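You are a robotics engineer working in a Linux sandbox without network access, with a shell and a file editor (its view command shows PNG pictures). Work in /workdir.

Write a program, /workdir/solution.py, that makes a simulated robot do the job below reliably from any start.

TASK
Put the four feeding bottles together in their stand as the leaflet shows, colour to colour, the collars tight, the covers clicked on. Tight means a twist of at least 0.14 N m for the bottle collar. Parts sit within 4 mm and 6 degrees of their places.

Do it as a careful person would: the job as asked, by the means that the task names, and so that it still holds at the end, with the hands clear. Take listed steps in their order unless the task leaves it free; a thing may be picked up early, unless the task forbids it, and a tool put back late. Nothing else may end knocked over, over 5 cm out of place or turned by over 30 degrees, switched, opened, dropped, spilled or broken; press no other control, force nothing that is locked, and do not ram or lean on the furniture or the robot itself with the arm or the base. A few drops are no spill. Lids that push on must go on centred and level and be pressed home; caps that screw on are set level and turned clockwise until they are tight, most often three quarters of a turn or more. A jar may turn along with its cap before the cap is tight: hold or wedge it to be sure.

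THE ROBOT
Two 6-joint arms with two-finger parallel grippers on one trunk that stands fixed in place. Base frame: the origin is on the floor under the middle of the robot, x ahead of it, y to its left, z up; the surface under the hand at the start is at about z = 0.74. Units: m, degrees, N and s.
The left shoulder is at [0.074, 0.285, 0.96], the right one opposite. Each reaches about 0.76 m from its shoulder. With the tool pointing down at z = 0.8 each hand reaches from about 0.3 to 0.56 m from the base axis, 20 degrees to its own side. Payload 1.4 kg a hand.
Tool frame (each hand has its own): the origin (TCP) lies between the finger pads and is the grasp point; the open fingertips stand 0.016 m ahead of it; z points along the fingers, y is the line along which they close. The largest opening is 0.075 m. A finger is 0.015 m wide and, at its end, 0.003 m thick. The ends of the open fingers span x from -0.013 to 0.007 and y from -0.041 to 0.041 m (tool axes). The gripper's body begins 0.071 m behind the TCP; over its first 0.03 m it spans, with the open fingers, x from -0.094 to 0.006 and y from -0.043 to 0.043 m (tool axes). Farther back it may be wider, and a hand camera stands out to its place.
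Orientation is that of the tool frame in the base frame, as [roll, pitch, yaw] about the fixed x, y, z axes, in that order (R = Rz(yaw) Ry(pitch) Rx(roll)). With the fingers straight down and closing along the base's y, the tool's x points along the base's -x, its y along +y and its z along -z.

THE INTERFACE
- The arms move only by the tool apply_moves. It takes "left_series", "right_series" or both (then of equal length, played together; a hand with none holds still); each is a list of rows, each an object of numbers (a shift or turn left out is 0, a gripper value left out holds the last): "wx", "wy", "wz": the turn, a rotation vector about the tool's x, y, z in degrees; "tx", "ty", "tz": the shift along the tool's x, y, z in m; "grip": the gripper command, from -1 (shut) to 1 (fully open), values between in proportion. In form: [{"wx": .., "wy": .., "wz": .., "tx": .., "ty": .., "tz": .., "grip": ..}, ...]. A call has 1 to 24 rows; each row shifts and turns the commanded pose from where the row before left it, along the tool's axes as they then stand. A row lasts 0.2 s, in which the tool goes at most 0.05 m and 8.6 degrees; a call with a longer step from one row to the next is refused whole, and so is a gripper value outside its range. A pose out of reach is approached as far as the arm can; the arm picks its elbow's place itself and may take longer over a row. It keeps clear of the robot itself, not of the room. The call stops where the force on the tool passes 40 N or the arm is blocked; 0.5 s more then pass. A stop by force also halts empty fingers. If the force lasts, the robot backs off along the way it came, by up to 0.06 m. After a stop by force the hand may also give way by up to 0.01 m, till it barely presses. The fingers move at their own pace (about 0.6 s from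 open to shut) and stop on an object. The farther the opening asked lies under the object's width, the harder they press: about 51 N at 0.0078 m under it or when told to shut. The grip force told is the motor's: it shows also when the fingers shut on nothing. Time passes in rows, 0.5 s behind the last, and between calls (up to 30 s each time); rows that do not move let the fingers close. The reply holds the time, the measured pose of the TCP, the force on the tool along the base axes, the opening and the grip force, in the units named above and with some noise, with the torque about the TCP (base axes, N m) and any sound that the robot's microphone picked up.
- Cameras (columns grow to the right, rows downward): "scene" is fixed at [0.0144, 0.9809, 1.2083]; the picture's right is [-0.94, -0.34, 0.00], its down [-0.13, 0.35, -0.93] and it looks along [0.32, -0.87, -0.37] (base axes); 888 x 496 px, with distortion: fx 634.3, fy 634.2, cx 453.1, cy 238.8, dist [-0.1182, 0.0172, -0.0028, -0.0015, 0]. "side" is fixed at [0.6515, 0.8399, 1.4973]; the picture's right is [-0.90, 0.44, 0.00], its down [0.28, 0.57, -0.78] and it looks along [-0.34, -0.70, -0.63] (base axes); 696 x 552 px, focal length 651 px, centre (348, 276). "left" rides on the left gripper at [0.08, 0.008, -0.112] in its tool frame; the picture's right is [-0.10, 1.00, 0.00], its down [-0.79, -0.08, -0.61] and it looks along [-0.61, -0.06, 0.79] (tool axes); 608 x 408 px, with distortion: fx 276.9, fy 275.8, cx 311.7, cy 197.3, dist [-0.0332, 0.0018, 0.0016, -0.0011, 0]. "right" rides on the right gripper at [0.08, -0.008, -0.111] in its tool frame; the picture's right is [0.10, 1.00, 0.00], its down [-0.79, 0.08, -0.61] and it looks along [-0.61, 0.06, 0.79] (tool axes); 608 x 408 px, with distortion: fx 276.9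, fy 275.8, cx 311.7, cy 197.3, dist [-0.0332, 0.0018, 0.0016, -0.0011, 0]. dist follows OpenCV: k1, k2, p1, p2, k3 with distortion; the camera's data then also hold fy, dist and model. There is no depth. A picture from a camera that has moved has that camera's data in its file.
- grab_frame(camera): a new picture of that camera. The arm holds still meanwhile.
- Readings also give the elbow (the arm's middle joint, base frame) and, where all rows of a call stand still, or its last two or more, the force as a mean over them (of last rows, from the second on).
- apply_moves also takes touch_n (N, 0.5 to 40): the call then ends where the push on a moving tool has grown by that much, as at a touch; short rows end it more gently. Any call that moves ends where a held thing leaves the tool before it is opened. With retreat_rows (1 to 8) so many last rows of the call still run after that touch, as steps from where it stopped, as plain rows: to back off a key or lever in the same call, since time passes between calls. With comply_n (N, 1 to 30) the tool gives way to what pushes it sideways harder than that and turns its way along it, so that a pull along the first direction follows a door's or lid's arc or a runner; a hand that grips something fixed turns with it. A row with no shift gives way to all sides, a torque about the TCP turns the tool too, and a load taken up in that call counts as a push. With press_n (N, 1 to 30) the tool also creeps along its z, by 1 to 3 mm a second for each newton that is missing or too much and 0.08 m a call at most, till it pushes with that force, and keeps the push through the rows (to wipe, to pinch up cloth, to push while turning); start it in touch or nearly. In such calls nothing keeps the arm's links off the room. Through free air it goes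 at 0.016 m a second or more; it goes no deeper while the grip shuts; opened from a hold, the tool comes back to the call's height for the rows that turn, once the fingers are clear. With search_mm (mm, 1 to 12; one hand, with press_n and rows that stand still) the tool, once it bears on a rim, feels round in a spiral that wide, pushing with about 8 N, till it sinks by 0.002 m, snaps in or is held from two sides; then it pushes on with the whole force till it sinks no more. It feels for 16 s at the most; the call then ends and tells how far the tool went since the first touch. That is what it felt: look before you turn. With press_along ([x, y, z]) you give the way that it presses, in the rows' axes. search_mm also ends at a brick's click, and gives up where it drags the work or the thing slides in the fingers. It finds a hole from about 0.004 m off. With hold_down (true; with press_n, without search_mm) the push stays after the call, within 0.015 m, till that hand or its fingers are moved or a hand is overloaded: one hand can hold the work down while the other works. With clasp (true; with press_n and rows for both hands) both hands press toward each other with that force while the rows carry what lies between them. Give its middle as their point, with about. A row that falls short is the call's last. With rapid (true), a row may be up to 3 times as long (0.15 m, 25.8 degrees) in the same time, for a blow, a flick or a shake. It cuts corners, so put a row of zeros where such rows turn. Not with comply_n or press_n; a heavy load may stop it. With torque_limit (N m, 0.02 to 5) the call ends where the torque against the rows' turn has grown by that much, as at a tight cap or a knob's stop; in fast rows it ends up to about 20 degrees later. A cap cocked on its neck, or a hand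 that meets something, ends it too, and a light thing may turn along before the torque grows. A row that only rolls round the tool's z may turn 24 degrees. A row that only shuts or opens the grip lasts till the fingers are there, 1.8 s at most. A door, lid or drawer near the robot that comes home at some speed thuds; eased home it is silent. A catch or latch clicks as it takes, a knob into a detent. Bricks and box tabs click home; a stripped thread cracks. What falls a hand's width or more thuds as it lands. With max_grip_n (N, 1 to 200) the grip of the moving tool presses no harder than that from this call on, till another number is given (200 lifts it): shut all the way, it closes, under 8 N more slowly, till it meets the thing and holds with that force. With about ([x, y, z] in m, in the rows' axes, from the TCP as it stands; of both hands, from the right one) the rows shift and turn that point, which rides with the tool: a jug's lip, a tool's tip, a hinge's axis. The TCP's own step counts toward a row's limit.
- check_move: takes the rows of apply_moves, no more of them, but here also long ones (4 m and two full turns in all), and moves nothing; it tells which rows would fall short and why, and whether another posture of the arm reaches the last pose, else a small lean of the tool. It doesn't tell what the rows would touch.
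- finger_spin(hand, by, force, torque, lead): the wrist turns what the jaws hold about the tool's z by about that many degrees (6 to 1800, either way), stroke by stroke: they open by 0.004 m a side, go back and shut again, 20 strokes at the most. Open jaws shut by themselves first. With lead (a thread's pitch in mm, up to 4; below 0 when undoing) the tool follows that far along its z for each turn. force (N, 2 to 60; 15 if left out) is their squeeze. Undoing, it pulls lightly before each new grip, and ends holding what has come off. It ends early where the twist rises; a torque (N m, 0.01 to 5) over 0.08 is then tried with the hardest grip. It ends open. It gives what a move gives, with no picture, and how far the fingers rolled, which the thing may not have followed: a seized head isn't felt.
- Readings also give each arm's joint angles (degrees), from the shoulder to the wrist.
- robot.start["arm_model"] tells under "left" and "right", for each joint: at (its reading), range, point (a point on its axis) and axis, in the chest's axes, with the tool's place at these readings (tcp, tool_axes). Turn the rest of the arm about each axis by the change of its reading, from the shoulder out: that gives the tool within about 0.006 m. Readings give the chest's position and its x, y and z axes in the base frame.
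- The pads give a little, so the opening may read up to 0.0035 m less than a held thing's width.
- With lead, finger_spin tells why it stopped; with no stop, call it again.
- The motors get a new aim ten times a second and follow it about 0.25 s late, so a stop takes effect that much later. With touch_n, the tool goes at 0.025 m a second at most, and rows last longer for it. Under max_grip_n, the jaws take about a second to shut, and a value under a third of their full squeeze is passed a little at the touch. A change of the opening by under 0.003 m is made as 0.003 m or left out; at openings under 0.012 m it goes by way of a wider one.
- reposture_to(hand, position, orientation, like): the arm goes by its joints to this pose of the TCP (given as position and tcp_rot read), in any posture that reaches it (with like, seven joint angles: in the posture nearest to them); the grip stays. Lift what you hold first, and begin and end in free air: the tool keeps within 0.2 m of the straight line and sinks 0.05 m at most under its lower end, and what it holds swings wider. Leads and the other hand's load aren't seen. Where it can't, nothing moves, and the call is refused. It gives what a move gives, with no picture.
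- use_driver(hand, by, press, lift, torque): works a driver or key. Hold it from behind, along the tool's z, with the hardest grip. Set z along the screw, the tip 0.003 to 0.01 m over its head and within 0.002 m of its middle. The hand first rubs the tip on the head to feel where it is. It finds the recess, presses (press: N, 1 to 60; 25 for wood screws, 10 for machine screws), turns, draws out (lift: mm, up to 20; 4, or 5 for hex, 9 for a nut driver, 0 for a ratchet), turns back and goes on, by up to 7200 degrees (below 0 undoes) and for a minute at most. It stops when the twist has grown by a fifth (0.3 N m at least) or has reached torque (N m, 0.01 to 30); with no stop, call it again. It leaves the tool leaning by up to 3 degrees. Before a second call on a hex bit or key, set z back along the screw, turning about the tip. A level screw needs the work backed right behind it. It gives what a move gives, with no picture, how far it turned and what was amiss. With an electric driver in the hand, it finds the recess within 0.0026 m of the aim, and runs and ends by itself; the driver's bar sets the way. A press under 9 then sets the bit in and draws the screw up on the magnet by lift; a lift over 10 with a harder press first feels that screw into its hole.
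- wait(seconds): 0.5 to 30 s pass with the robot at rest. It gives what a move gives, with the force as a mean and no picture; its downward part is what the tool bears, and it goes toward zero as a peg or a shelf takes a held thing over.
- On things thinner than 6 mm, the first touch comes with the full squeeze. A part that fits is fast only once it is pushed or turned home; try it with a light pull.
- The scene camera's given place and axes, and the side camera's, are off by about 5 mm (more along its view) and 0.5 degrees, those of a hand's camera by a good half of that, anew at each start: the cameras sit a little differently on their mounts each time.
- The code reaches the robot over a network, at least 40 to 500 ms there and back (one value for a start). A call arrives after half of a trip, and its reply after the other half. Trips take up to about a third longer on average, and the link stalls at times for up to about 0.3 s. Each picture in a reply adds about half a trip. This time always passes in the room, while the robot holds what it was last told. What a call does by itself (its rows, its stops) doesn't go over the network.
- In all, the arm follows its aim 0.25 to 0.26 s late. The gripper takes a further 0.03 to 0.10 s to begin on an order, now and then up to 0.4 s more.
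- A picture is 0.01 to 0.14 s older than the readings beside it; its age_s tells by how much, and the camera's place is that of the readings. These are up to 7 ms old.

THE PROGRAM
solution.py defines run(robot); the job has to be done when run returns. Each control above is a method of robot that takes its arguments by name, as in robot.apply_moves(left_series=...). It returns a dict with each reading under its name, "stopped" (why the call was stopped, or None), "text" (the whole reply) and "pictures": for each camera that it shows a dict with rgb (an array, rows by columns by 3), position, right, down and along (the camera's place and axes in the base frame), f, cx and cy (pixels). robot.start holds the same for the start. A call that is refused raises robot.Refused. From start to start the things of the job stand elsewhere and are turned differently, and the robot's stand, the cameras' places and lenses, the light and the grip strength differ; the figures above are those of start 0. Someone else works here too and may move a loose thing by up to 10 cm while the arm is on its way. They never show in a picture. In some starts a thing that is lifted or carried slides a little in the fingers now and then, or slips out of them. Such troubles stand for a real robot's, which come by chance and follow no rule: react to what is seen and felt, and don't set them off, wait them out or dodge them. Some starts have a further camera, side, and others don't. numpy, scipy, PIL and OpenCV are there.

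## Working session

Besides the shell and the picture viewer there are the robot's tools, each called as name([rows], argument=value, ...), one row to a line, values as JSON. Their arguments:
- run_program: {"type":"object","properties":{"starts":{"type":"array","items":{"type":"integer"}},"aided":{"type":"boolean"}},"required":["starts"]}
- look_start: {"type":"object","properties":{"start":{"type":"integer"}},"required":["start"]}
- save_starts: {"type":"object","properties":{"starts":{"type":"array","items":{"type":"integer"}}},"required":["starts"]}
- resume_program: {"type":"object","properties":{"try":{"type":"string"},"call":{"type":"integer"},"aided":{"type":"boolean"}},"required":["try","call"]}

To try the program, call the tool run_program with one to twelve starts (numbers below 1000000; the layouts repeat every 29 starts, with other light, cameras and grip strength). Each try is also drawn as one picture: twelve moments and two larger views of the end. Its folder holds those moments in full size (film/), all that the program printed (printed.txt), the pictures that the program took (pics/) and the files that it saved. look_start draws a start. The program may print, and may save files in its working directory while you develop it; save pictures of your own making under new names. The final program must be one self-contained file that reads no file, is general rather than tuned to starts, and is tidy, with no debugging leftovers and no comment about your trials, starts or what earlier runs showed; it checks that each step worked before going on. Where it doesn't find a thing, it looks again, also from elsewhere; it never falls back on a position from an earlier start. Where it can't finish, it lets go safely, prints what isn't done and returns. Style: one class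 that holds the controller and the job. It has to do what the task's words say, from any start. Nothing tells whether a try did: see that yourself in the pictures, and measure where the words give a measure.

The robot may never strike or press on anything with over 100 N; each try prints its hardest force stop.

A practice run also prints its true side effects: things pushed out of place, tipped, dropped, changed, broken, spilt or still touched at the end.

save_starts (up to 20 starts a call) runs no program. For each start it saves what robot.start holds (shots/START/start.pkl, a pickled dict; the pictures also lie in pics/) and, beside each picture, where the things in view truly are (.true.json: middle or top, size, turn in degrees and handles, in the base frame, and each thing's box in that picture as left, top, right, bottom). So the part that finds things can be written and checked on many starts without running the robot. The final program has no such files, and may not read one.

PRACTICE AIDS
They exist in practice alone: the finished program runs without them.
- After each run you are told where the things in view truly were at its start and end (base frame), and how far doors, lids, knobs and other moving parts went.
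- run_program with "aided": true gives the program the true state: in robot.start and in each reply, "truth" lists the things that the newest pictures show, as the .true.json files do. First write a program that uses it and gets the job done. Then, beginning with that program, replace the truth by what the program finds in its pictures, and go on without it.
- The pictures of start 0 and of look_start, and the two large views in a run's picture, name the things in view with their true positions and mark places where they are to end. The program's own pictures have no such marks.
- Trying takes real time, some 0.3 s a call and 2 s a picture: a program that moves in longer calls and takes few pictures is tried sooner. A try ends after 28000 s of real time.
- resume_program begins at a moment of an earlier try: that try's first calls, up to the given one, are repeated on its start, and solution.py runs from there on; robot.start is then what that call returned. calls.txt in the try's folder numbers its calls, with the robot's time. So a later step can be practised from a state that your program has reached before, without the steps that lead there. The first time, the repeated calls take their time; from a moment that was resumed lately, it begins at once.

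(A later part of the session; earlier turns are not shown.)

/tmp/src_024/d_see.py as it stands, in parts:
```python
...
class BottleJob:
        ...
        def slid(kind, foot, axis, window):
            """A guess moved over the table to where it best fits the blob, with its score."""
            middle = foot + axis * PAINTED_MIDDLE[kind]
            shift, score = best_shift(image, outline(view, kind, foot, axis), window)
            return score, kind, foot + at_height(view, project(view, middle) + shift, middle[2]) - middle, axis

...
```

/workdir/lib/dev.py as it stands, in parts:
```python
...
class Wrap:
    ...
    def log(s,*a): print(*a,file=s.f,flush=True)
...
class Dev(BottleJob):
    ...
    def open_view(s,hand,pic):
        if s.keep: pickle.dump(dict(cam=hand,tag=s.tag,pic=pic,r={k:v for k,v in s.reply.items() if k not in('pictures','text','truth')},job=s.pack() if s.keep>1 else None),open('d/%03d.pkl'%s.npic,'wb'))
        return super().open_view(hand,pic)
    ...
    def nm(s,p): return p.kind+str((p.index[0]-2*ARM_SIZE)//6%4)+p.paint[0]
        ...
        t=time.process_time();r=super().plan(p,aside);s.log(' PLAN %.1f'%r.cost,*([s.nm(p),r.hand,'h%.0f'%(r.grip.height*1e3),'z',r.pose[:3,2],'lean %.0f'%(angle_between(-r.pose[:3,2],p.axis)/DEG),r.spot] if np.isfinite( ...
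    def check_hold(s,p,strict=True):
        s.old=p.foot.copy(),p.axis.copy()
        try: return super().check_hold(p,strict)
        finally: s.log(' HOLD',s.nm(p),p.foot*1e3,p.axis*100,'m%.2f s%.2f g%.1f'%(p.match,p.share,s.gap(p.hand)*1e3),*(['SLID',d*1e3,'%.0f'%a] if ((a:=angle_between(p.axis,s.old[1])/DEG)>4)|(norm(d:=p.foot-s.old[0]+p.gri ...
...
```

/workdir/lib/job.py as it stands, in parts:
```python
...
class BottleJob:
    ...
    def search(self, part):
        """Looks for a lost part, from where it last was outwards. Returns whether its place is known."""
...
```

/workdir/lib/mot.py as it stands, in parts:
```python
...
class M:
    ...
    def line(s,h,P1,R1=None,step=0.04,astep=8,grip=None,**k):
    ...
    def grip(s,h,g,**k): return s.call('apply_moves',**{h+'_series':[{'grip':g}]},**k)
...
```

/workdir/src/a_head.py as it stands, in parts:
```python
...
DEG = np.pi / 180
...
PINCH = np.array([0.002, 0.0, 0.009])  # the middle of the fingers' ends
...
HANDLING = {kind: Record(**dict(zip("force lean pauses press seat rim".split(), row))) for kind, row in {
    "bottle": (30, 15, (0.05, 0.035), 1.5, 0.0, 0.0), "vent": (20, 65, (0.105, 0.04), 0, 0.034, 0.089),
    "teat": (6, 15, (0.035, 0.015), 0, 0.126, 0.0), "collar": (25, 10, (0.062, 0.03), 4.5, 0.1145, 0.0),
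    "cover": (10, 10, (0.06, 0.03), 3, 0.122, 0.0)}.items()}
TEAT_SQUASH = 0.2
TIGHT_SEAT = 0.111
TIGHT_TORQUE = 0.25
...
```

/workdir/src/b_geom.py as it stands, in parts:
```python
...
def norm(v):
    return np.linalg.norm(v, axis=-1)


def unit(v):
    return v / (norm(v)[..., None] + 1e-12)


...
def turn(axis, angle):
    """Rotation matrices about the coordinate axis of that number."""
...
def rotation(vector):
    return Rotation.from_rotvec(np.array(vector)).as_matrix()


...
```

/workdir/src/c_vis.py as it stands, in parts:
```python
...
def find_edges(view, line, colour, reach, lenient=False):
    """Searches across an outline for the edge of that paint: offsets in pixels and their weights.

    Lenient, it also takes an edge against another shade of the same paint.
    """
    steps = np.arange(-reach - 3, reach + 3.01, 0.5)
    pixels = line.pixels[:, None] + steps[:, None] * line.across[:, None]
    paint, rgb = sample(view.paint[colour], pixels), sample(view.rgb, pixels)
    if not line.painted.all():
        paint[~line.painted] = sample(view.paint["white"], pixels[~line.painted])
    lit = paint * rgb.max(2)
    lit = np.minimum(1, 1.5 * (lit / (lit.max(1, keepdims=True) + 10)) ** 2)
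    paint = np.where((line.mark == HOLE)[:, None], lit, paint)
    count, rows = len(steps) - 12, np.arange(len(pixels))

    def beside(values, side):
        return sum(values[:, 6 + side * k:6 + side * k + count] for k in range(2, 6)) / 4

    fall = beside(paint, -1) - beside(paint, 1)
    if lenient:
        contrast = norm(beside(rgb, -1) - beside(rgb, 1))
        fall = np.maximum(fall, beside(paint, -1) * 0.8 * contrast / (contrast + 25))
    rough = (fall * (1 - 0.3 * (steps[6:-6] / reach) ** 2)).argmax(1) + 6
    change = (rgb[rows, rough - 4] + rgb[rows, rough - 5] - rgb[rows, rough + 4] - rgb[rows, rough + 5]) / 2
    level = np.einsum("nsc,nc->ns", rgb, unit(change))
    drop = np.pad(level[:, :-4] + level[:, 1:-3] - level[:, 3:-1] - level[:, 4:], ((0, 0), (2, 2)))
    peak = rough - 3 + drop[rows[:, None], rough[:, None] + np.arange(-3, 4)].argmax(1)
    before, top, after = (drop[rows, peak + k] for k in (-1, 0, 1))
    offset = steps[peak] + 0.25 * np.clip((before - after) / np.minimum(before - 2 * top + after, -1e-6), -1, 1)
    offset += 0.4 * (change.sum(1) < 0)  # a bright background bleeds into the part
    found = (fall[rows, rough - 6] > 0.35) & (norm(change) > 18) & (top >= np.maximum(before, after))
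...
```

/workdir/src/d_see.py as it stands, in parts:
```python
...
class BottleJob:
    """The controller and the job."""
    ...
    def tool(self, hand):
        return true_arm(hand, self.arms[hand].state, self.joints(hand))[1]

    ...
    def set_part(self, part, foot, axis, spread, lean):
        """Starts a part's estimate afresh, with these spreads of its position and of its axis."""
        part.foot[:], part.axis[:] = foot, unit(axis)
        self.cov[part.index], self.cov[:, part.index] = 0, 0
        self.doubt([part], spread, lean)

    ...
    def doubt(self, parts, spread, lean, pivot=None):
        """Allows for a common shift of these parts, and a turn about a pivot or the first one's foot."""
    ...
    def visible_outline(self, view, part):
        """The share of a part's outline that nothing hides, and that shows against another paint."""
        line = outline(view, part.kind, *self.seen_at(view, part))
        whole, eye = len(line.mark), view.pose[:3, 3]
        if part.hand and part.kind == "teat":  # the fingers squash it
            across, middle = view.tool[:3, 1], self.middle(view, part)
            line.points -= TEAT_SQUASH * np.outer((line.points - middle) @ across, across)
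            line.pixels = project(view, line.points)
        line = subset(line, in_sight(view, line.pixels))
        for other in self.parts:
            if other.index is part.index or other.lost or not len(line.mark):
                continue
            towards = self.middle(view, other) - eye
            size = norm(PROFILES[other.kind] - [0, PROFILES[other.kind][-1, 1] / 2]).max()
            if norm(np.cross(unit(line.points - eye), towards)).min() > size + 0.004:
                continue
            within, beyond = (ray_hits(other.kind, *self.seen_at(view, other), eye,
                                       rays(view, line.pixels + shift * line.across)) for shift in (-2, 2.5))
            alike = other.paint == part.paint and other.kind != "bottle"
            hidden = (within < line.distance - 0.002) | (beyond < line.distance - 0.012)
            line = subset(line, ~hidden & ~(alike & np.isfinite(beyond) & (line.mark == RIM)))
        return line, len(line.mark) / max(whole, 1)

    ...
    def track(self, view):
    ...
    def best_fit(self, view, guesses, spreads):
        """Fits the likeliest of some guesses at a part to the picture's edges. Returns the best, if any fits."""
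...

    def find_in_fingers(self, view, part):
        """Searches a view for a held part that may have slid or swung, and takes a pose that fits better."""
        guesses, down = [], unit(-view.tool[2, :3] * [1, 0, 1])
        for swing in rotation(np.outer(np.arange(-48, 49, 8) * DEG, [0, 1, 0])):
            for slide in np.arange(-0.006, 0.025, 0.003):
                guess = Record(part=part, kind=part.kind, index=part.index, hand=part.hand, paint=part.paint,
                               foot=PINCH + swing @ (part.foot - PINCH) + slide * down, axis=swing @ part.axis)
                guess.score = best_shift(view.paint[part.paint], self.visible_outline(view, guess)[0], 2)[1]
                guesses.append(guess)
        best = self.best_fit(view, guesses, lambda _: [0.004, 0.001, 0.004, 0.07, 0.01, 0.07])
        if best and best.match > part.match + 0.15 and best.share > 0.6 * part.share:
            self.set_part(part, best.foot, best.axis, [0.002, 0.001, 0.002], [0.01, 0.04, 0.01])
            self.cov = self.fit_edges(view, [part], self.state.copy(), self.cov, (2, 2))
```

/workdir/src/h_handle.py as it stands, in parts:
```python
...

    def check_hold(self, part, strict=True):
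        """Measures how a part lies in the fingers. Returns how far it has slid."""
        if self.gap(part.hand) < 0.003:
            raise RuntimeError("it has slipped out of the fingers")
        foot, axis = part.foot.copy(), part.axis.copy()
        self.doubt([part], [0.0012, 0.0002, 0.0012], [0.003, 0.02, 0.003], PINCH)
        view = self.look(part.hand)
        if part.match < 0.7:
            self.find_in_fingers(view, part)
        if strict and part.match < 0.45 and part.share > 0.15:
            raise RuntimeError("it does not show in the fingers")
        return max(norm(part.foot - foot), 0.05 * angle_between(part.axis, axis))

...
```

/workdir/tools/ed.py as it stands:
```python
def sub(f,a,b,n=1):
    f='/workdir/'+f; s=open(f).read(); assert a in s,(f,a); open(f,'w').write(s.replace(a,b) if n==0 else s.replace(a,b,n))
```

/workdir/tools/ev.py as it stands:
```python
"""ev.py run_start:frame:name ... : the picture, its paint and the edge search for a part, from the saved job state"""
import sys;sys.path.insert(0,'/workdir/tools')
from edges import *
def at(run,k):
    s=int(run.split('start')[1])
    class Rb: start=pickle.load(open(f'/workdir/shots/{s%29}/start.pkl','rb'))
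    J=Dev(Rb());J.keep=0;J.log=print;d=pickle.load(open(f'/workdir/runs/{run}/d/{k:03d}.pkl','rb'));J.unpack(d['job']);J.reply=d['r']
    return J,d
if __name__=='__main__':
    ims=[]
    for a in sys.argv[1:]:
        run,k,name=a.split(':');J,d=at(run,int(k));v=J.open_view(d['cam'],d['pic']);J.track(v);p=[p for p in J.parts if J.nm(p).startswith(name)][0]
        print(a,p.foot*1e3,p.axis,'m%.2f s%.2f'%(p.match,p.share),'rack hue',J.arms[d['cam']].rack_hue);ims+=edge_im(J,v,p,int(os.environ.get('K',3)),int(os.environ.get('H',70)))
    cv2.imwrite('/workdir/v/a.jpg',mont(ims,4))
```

```bash
cd /workdir; cat tools/ed.py; cp -r src /tmp/src_028; cat > /tmp/e1.py <<'E'
import sys;sys.path.insert(0,'/workdir/tools')
from ed import sub
sub('a_head.py','''TEAT_SQUASH = 0.2
''','''SQUASH = {"teat": 0.2, "cover": 0.055}  # how much narrower these get in the fingers
''')
sub('d_see.py','''        if part.hand and part.kind == "teat":  # the fingers squash it
            across, middle = view.tool[:3, 1], self.middle(view, part)
            line.points -= TEAT_SQUASH * np.outer((line.points - middle) @ across, across)
''','''        if part.hand and part.kind in SQUASH:
            across, middle = view.tool[:3, 1], self.middle(view, part)
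            line.points -= SQUASH[part.kind] * np.outer((line.points - middle) @ across, across)
''')
sub('c_vis.py','''    Lenient, it also takes an edge against another shade of the same paint.
''','''    Lenient, it also takes a plain contrast, as shade or sheen may hide the paint on either side.
''')
sub('c_vis.py','''        fall = np.maximum(fall, beside(paint, -1) * 0.8 * contrast / (contrast + 25))
''','''        fall = np.maximum(fall, (0.6 + 0.2 * beside(paint, -1)) * contrast / (contrast + 25))
''')
sub('d_see.py','''    def find_in_fingers(self, view, part):
        """Searches a view for a held part that may have slid or swung, and takes a pose that fits better."""
        guesses, down = [], unit(-view.tool[2, :3] * [1, 0, 1])
        for swing in rotation(np.outer(np.arange(-48, 49, 8) * DEG, [0, 1, 0])):
''','''    def find_in_fingers(self, view, part, swing):
        """Searches a view for a held part that may have slid, or swung by so many degrees, and takes a better fit."""
        guesses, down = [], unit(-view.tool[2, :3] * [1, 0, 1])
        for rot in turn(1, np.arange(-swing, swing + 1, 8) * DEG):
''')
sub('d_see.py','''foot=PINCH + swing @ (part.foot - PINCH) + slide * down, axis=swing @ part.axis)''','''foot=PINCH + rot @ (part.foot - PINCH) + slide * down, axis=rot @ part.axis)''')
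sub('d_see.py','''        best = self.best_fit(view, guesses, lambda _: [0.004, 0.001, 0.004, 0.07, 0.01, 0.07])
        if best and best.match > part.match + 0.15 and best.share > 0.6 * part.share:
            self.set_part(part, best.foot, best.axis, [0.002, 0.001, 0.002], [0.01, 0.04, 0.01])
''','''        lean = 0.07 if swing else 0.015
        best = self.best_fit(view, guesses, lambda _: [0.002, 0.001, 0.002, lean, 0.01, lean])
        if best and best.match > part.match + 0.15 and best.share > 0.6 * part.share:
            self.set_part(part, best.foot, best.axis, [0.0015, 0.001, 0.0015], [0.01, lean / 2, 0.01])
''')
sub('h_handle.py','''    def check_hold(self, part, strict=True):
        """Measures how a part lies in the fingers. Returns how far it has slid."""''','''    def check_hold(self, part, strict=True, knocked=False):
        """Measures how a part lies in the fingers; only a knock makes it swing there. Returns how far it has slid."""''')
sub('h_handle.py','''        self.doubt([part], [0.0012, 0.0002, 0.0012], [0.003, 0.02, 0.003], PINCH)
        view = self.look(part.hand)
        if part.match < 0.7:
            self.find_in_fingers(view, part)
        if strict and part.match < 0.45 and part.share > 0.15:
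''','''        self.doubt([part], [0.001, 0.0002, 0.001], [0.003, 0.06 if knocked else 0.01, 0.003], PINCH)
        view = self.look(part.hand)
        if part.match < 0.75:
            self.find_in_fingers(view, part, 16 * knocked)
        if part.match < 0.35:
            self.find_in_fingers(view, part, 32)
        if strict and part.match < 0.25 and part.share > 0.15:
''')
E
python3 /tmp/e1.py && tools/build.sh
sed -i 's/def check_hold(s,p,strict=True):/def check_hold(s,p,*A,**K):/; s/super().check_hold(p,strict)/super().check_hold(p,*A,**K)/' lib/dev.py
cat > tools/holds.py <<'E'
"""holds.py run [kinds] : replays every hold with the present code; also with a false 4 mm slide put in"""
import sys;sys.path.insert(0,'/workdir/tools')
from ev import *
import re,multiprocessing as mp
def seqs(run,kinds):
    for f in sorted(glob.glob('/workdir/runs/%s*/log.txt'%run)):
        r=f.split('/')[-2];cur=[];k=None
        for l in open(f):
            if l.startswith('  look'): k=int(l.split()[1])
            elif l.startswith(' HOLD'): cur.append((k,l.split()[1],float(re.search(r' m([\d.]+)',l).group(1))))
            elif re.match(' LETGO|TROUBLE|STEP',l):
                if cur and cur[0][1][:-2] in kinds and (len(cur)>1 or l[0]=='T') and fresh: yield r,cur
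                cur=[];fresh=l[0]!='T'
            if l.startswith('STEP'): fresh=True
def one(a):
    r,cur=a;res=[]
    for slide in (0,1):
        est=None;ms=[]
        for n,(k,name,m) in enumerate(cur):
            J,d=at(r,k);J.log=lambda *a:0;p=[p for p in J.parts if J.nm(p)==name][0];ix=p.index
            if est is None: first=J.state[ix].copy();est=first.copy(),np.diag([1e-6]*3+[1e-4]*3)
            J.state[ix]=est[0];J.cov[ix]=0;J.cov[:,ix]=0;J.cov[np.ix_(ix,ix)]=est[1]
            if slide and n==min(1,len(cur)-1): p.foot[:]+=0.004*unit(J.tool(p.hand)[2,:3]*[1,0,1])
            def look(h): v=J.open_view(d['cam'],d['pic']);J.track(v);return v
            J.look=look;BottleJob.check_hold(J,p,False);est=J.state[ix].copy(),J.cov[np.ix_(ix,ix)].copy();ms.append(p.match)
        h=p.grip.height;res.append((est[0],ms))
    def diff(a,b): return (a[:3]+h*a[3:]-b[:3]-h*b[3:])*1e3,np.cross(b[3:],a[3:])[1]/DEG
    return r[9:],cur[0][0],name,[c[2] for c in cur],res[0][1],diff(res[0][0],first),diff(res[1][0],res[0][0]),np.arctan2(-first[3],-first[5])/DEG
if __name__=='__main__':
    S=list(seqs(sys.argv[1],(sys.argv[2] if len(sys.argv)>2 else 'bottle vent teat collar cover').split()))
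    with mp.Pool(2) as P: R=P.map(one,S,1)
    for kind in HANDLING:
        Q=[x for x in R if x[2][:-2]==kind]
        if not Q: continue
        print(kind,len(Q),'old m %.2f new m %.2f'%tuple(np.mean(sum((x[i] for x in Q),[])) for i in(3,4)),'moved med %.1f swing med %.1f; perturbed err med %.1f p90 %.1f'%(np.median([norm(x[5][0]) for x in Q]),np.median([abs(x[5][1]) for x in Q]),*np.percentile([norm(x[6][0]) for x in Q],[50,90])))
        for x in Q:
            if min(x[4])<.5 or abs(x[5][1])>4 or norm(x[6][0])>2.5 or abs(x[6][1])>3 or norm(x[5][0])>4.5: print('  ',*x[:3],'lean %.0f'%x[7],np.array(x[3]),np.array(x[4]),'moved',x[5][0].round(1),'%.0f'%x[5][1],'pert',x[6][0].round(1),'%.0f'%x[6][1])
E
time python3 tools/holds.py 028
```

```text
def sub(f,a,b,n=1):
    f='/workdir/'+f; s=open(f).read(); assert a in s,(f,a); open(f,'w').write(s.replace(a,b) if n==0 else s.replace(a,b,n))
bottle 41 old m 0.95 new m 0.95 moved med 1.1 swing med 0.3; perturbed err med 0.2 p90 1.4
   30 26 bottle0p lean 35 [0.99 0.89 0.89] [0.99 0.88 0.89] moved [-0.7  1.  -0.5] 1 pert [ 1.5  0.3 -3.9] -2
   35 38 bottle0p lean 30 [0.97 0.83 0.86] [0.97 0.84 0.84] moved [-0.5  0.5 -0.2] 1 pert [ 1.4  0.2 -3.9] -1
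   37 48 bottle2y lean 35 [0.97 0.99 0.99] [0.97 0.98 0.99] moved [-0.9 -1.2 -0.2] 1 pert [ 1.2  0.1 -3.2] -1
vent 61 old m 0.88 new m 0.88 moved med 2.9 swing med 1.5; perturbed err med 0.4 p90 1.0
   30 69 vent0p lean -60 [1.   0.89 0.13] [1.   0.89 0.13] moved [-6.8  0.8  6.6] 12 pert [-9.   0.1  9.5] 25
   35 56 vent2p lean 70 [0.94 0.84 0.4 ] [0.94 0.83 0.39] moved [-3.1  0.6  2.8] 2 pert [-0.4  0.   0.2] -0
   35 69 vent1p lean 60 [0.95 0.88 0.58] [0.95 0.88 0.58] moved [-5.4  0.7  3.3] 3 pert [-0. -0. -0.] -0
   37 90 vent1p lean 95 [0.99 0.91 0.85] [0.99 0.91 0.85] moved [-4.6 -1.   1.1] 1 pert [-0.5 -0.1  0.6] -0
   40 26 vent1p lean -45 [0.85] [0.85] moved [-0.4  0.2 -1.9] 22 pert [-0.   0.1  0.1] -22
   40 70 vent1p lean -60 [1.   0.89] [1.   0.89] moved [-4.7  0.1  3.1] 37 pert [-0.3 -0.1  0.4] -1
   41 54 vent0p lean 85 [1.   0.91 0.99 0.93] [1.   0.86 0.98 0.94] moved [-1.3 -0.3  3.1] -13 pert [ 0.3  0.1 -0.4] -0
   41 80 vent1p lean 70 [0.95 0.89 0.88] [0.95 0.89 0.88] moved [-3.3 -0.2  3.8] 2 pert [-0.  0.  0.] 0
   51 50 vent2p lean -55 [0.98 0.87 1.   0.87] [0.98 0.88 1.   0.95] moved [-2.4 -0.3  1.3] 6 pert [-0.5  0.1  0.2] 27
   51 61 vent1p lean -70 [0.86 0.8  0.78 0.81] [0.86 0.79 0.75 0.58] moved [-4.9  0.7  2.4] 44 pert [ 1.3 -1.1  3.4] -44
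   51 89 vent0p lean -70 [0.82 0.69 0.71 0.84] [0.82 0.7  0.74 0.81] moved [-3.8 -0.4  6.4] -5 pert [ 2.1  0.4 -5. ] 3
   53 62 vent0p lean -65 [0.87 0.78 0.83 0.8  0.89 0.83] [0.87 0.77 0.84 0.72 0.83 0.67] moved [-4.8  0.3  5.2] 41 pert [ 3.7  0.  -3.4] -38
teat 56 old m 0.77 new m 0.77 moved med 1.8 swing med 1.8; perturbed err med 0.8 p90 3.9
   31 86 teat3y lean 20 [0.68 0.76 0.74] [0.68 0.76 0.73] moved [0.6 0.2 0.1] 8 pert [ 0.2 -0.  -0.4] -0
   31 92 teat0y lean 40 [0.58 0.56 0.53] [0.57 0.58 0.53] moved [-1.6  0.3  3.8] 40 pert [ 1.1 -0.  -3.5] -38
   31 103 teat0y lean 90 [0.95 0.61] [0.95 0.58] moved [ 4.7  0.5 -3. ] 44 pert [-3.3 -0.5  6.9] -3
   31 116 teat2y lean 52 [0.48 0.52 0.47] [0.48 0.55 0.48] moved [ 0.4  0.1 -0.2] 2 pert [-1.7  0.4  4.2] 14
   31 184 teat0y lean 84 [0.83 0.06] [0.83 0.06] moved [ 0.8 -0.2 -1.1] -1 pert [-4.   0.  -0.5] 0
   31 192 teat0y lean 90 [0.74 0.55] [0.74 0.52] moved [-2.  -0.4 -4.5] 15 pert [1.6 0.5 0.9] 28
   31 202 teat0y lean 85 [0.86 0.26] [0.86 0.26] moved [ 0.4 -0.1  0.9] -0 pert [-4.   0.  -0.4] 0
   31 253 teat2y lean 5 [0.5  0.55 0.59] [0.5  0.52 0.6 ] moved [ 2.   1.2 -1.3] 1 pert [ 1.8  0.1 -1.7] -10
   35 101 teat3y lean 35 [0.8  0.87 0.81] [0.8  0.87 0.81] moved [-0.4  0.  -1.1] 4 pert [ 0.1  0.  -0.1] 0
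   35 110 teat3y lean 48 [0.63 0.71 0.76] [0.63 0.71 0.75] moved [-1.8  0.1  2. ] 4 pert [ 0.  0. -0.] -0
   37 108 teat1y lean 35 [0.84 0.42] [0.84 0.47] moved [-1.2 -0.1  3.3] 46 pert [-3.8 -0.2 -0.1] -1
   37 116 teat1y lean 95 [0.7  0.71 0.72] [0.7  0.71 0.75] moved [ 0.2 -0.5  0.5] -4 pert [-0.9 -0.   1.5] 0
   37 122 teat2y lean 60 [0.54 0.46 0.47] [0.54 0.48 0.47] moved [ 0.8  1.5 -1.1] -2 pert [-0.1 -0.1 -0.1] -0
   41 98 teat3y lean 30 [0.66 0.71 0.74] [0.66 0.69 0.74] moved [-0.4 -0.   0.8] 5 pert [-0.  -0.  -0.1] -0
   50 117 teat3y lean 40 [0.59 0.53 0.41] [0.59 0.57 0.38] moved [-1.2  0.5  2.8] 39 pert [-0.6  0.   0.7] 0
   50 132 teat3y lean 85 [0.73 0.16] [0.73 0.15] moved [-0.8  0.4 -3.3] -2 pert [-4.  -0.  -0.6] 0
   53 100 teat3y lean 15 [0.76 0.82 0.78] [0.76 0.82 0.78] moved [ 2.6  0.2 -5. ] 3 pert [ 0.8 -0.1 -1.6] -1
   53 109 teat3y lean 31 [0.74 0.89 0.82] [0.74 0.89 0.82] moved [-3.5  0.5  6.3] 3 pert [ 0.2  0.  -0.4] -0
   53 115 teat1y lean 40 [0.61 0.59 0.59] [0.61 0.59 0.58] moved [1.  0.6 1.2] 39 pert [-0.2  0.   0.4] 0
   53 130 teat1y lean 50 [0.5  0.39] [0.5  0.38] moved [-0.9  0.5 -0.5] -2 pert [-0.8 -0.4  3.6] 5
   53 144 teat0y lean 40 [0.14] [0.14] moved [0. 0. 0.] 0 pert [-2.5  0.  -3.1] 0
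   55 92 teat0y lean 10 [0.92 0.86 0.79] [0.92 0.83 0.8 ] moved [ 3.9 -0.5 -4. ] -1 pert [ 0.5  0.1 -0.9] -1
   55 98 teat1y lean 34 [0.58 0.78 0.8 ] [0.58 0.78 0.8 ] moved [ 1.5 -0.6 -0.8] 5 pert [ 0.1 -0.  -0.2] 0
collar 47 old m 0.87 new m 0.87 moved med 1.3 swing med 0.4; perturbed err med 0.1 p90 0.2
   35 161 collar0p lean 40 [0.88 0.66 0.63] [0.88 0.67 0.64] moved [-3.  -0.4 11.9] 39 pert [-0.2 -0.   0.3] 0
   35 202 collar1b lean 35 [0.6  0.65 0.61] [0.6  0.64 0.61] moved [-2.5  0.1  5. ] 3 pert [ 0.1  0.  -0.2] 0
   37 36 collar1b lean 50 [0.65 0.66 0.63] [0.65 0.66 0.62] moved [-7.  -2.   3.2] 3 pert [ 0.1  0.  -0.2] -0
   40 247 collar3g lean 50 [0.51 0.61 0.65 0.6 ] [0.51 0.61 0.62 0.6 ] moved [-3.1  1.2  6.4] 19 pert [-0.  -0.1  0.1] -0
   50 194 collar1b lean 42 [0.54 0.79 0.78 0.74] [0.54 0.79 0.76 0.73] moved [-3.2 -0.3 10.7] 31 pert [ 0.  0. -0.] -0
   53 183 collar1b lean 43 [0.47 0.66 0.53] [0.47 0.65 0.52] moved [-0.6  0.6  1.5] 1 pert [ 0.6 -0.  -1.2] -0
   53 196 collar3g lean 44 [0.38] [0.38] moved [0. 0. 0.] 0 pert [-1.3  1.   8.1] 28
cover 61 old m 0.77 new m 0.77 moved med 1.3 swing med 1.4; perturbed err med 0.6 p90 4.0
   30 192 cover3g lean 15 [0.59 0.57 0.62] [0.59 0.58 0.66] moved [-2.8  1.8  3.9] 23 pert [-0.1 -0.   0.4] -1
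   35 264 cover2y lean 48 [0.88] [0.88] moved [-5.9  0.5  3.5] -9 pert [-0.1  0.   0.1] -0
   35 271 cover2y lean 47 [0.51 0.91] [0.5  0.94] moved [1.2 0.6 6.2] -6 pert [ 0.1 -0.  -0.2] 0
   41 211 cover2y lean 48 [0.62 0.81 0.96] [0.62 0.81 0.96] moved [3.8 0.  3.9] 0 pert [-2.2  0.4  2.9] -6
   41 219 cover3g lean 35 [0.9  0.93 0.96 0.87] [0.9  0.93 0.97 0.87] moved [3.5 0.1 4.5] 3 pert [ 0.1 -0.  -0.2] 0
   41 226 cover3g lean 30 [0.79 0.7  0.71] [0.79 0.7  0.71] moved [-1.6 -0.5  2.1] 1 pert [-0.   0.1  0.5] -7
   51 192 cover3g lean 20 [0.68 0.77 0.77] [0.68 0.77 0.79] moved [-1.6  0.3  2.3] 18 pert [ 2.2 -0.3 -2.3] -19
   51 201 cover3g lean 20 [0.75 0.74 0.66] [0.75 0.74 0.68] moved [0.6 0.1 0.9] -1 pert [-1.6  0.4  1.3] 18
   51 209 cover2y lean 25 [0.5  0.68 0.67] [0.5  0.68 0.66] moved [-2.6  0.1 -1.8] -7 pert [ 0.4  0.  -0.7] -0
   51 217 cover1b lean 30 [0.87 0.73 0.74] [0.87 0.71 0.74] moved [1.6 0.2 3.9] -1 pert [ 0.2 -0.2  0.5] -7
   53 217 cover3g lean 20 [0.82 0.71 0.65] [0.82 0.71 0.66] moved [0.2 0.5 0.3] -2 pert [-1.   0.9  0.5] 23
   55 169 cover2y lean 25 [0.28] [0.28] moved [0. 0. 0.] 0 pert [ 1.  -0.2 -0.4] 22
   55 176 cover2y lean 25 [0.3] [0.3] moved [0. 0. 0.] 0 pert [-1.7  0.  -3.6] 0
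   55 184 cover2y lean 25 [0.14] [0.14] moved [0. 0. 0.] 0 pert [-1.6  0.  -3.6] 0
   55 221 cover1b lean 25 [0.67 0.75 0.66] [0.67 0.76 0.66] moved [-0.2  0.  -1.3] 4 pert [ 0.3 -0.  -0.4] -0
   55 235 cover1b lean 75 [0.78 0.32] [0.79 0.31] moved [ 0.4 -0.4 -8.3] -15 pert [-3.4  0.  -2.1] 0
   55 253 cover2y lean 25 [0.25] [0.25] moved [0. 0. 0.] 0 pert [-1.7  0.  -3.6] 0
   55 260 cover2y lean 25 [0.31] [0.31] moved [0. 0. 0.] 0 pert [-1.7  0.  -3.6] 0
   55 267 cover2y lean 26 [0.34] [0.34] moved [0. 0. 0.] 0 pert [-1.7  0.  -3.6] 0
   55 283 cover2y lean 25 [0.29] [0.29] moved [-0.  0. -0.] 0 pert [-1.7  0.  -3.6] 0
   55 290 cover2y lean 25 [0.38] [0.38] moved [ 0.2 -0.2 -0.2] 22 pert [-1.8  0.2 -3.4] -22
   55 298 cover2y lean 25 [0.25] [0.25] moved [0. 0. 0.] 0 pert [-1.7  0.  -3.6] 0Traceback (most recent call last):
  File "/tmp/e1.py", line 3, in <module>
    sub('a_head.py','''TEAT_SQUASH = 0.2
    ~~~^^^^^^^^^^^^^^^^^^^^^^^^^^^^^^^^^
    ''','''SQUASH = {"teat": 0.2, "cover": 0.055}  # how much narrower these get in the fingers
    ^^^^^^^^^^^^^^^^^^^^^^^^^^^^^^^^^^^^^^^^^^^^^^^^^^^^^^^^^^^^^^^^^^^^^^^^^^^^^^^^^^^^^^^^^^^
    ''')
    ^^^^
  File "/workdir/tools/ed.py", line 2, in sub
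    f='/workdir/'+f; s=open(f).read(); assert a in s,(f,a); open(f,'w').write(s.replace(a,b) if n==0 else s.replace(a,b,n))
                       ~~~~^^^
FileNotFoundError: [Errno 2] No such file or directory: '/workdir/a_head.py'

real	4m14.693s
user	8m21.763s
sys	0m2.045s
```

```bash
cd /workdir && ls && wc -l src/*.py && cat /tmp/e1.py
```

```text
cal1.pkl
cal2.pkl
cal_0.pkl
cal_3.pkl
cal_8.pkl
lib
pics
runs
shots
solution.py
src
start0
tools
v
  113 src/a_head.py
  205 src/b_geom.py
  176 src/c_vis.py
  367 src/d_see.py
  196 src/e_move.py
  116 src/f_survey.py
   98 src/g_plan.py
  144 src/h_handle.py
  314 src/i_job.py
 1729 total
import sys;sys.path.insert(0,'/workdir/tools')
from ed import sub
sub('a_head.py','''TEAT_SQUASH = 0.2
''','''SQUASH = {"teat": 0.2, "cover": 0.055}  # how much narrower these get in the fingers
''')
sub('d_see.py','''        if part.hand and part.kind == "teat":  # the fingers squash it
            across, middle = view.tool[:3, 1], self.middle(view, part)
            line.points -= TEAT_SQUASH * np.outer((line.points - middle) @ across, across)
''','''        if part.hand and part.kind in SQUASH:
            across, middle = view.tool[:3, 1], self.middle(view, part)
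            line.points -= SQUASH[part.kind] * np.outer((line.points - middle) @ across, across)
''')
sub('c_vis.py','''    Lenient, it also takes an edge against another shade of the same paint.
''','''    Lenient, it also takes a plain contrast, as shade or sheen may hide the paint on either side.
''')
sub('c_vis.py','''        fall = np.maximum(fall, beside(paint, -1) * 0.8 * contrast / (contrast + 25))
''','''        fall = np.maximum(fall, (0.6 + 0.2 * beside(paint, -1)) * contrast / (contrast + 25))
''')
sub('d_see.py','''    def find_in_fingers(self, view, part):
        """Searches a view for a held part that may have slid or swung, and takes a pose that fits better."""
        guesses, down = [], unit(-view.tool[2, :3] * [1, 0, 1])
        for swing in rotation(np.outer(np.arange(-48, 49, 8) * DEG, [0, 1, 0])):
''','''    def find_in_fingers(self, view, part, swing):
        """Searches a view for a held part that may have slid, or swung by so many degrees, and takes a better fit."""
        guesses, down = [], unit(-view.tool[2, :3] * [1, 0, 1])
        for rot in turn(1, np.arange(-swing, swing + 1, 8) * DEG):
''')
sub('d_see.py','''foot=PINCH + swing @ (part.foot - PINCH) + slide * down, axis=swing @ part.axis)''','''foot=PINCH + rot @ (part.foot - PINCH) + slide * down, axis=rot @ part.axis)''')
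sub('d_see.py','''        best = self.best_fit(view, guesses, lambda _: [0.004, 0.001, 0.004, 0.07, 0.01, 0.07])
        if best and best.match > part.match + 0.15 and best.share > 0.6 * part.share:
            self.set_part(part, best.foot, best.axis, [0.002, 0.001, 0.002], [0.01, 0.04, 0.01])
''','''        lean = 0.07 if swing else 0.015
        best = self.best_fit(view, guesses, lambda _: [0.002, 0.001, 0.002, lean, 0.01, lean])
        if best and best.match > part.match + 0.15 and best.share > 0.6 * part.share:
            self.set_part(part, best.foot, best.axis, [0.0015, 0.001, 0.0015], [0.01, lean / 2, 0.01])
''')
sub('h_handle.py','''    def check_hold(self, part, strict=True):
        """Measures how a part lies in the fingers. Returns how far it has slid."""''','''    def check_hold(self, part, strict=True, knocked=False):
        """Measures how a part lies in the fingers; only a knock makes it swing there. Returns how far it has slid."""''')
sub('h_handle.py','''        self.doubt([part], [0.0012, 0.0002, 0.0012], [0.003, 0.02, 0.003], PINCH)
        view = self.look(part.hand)
        if part.match < 0.7:
            self.find_in_fingers(view, part)
        if strict and part.match < 0.45 and part.share > 0.15:
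''','''        self.doubt([part], [0.001, 0.0002, 0.001], [0.003, 0.06 if knocked else 0.01, 0.003], PINCH)
        view = self.look(part.hand)
        if part.match < 0.75:
            self.find_in_fingers(view, part, 16 * knocked)
        if part.match < 0.35:
            self.find_in_fingers(view, part, 32)
        if strict and part.match < 0.25 and part.share > 0.15:
''')
```

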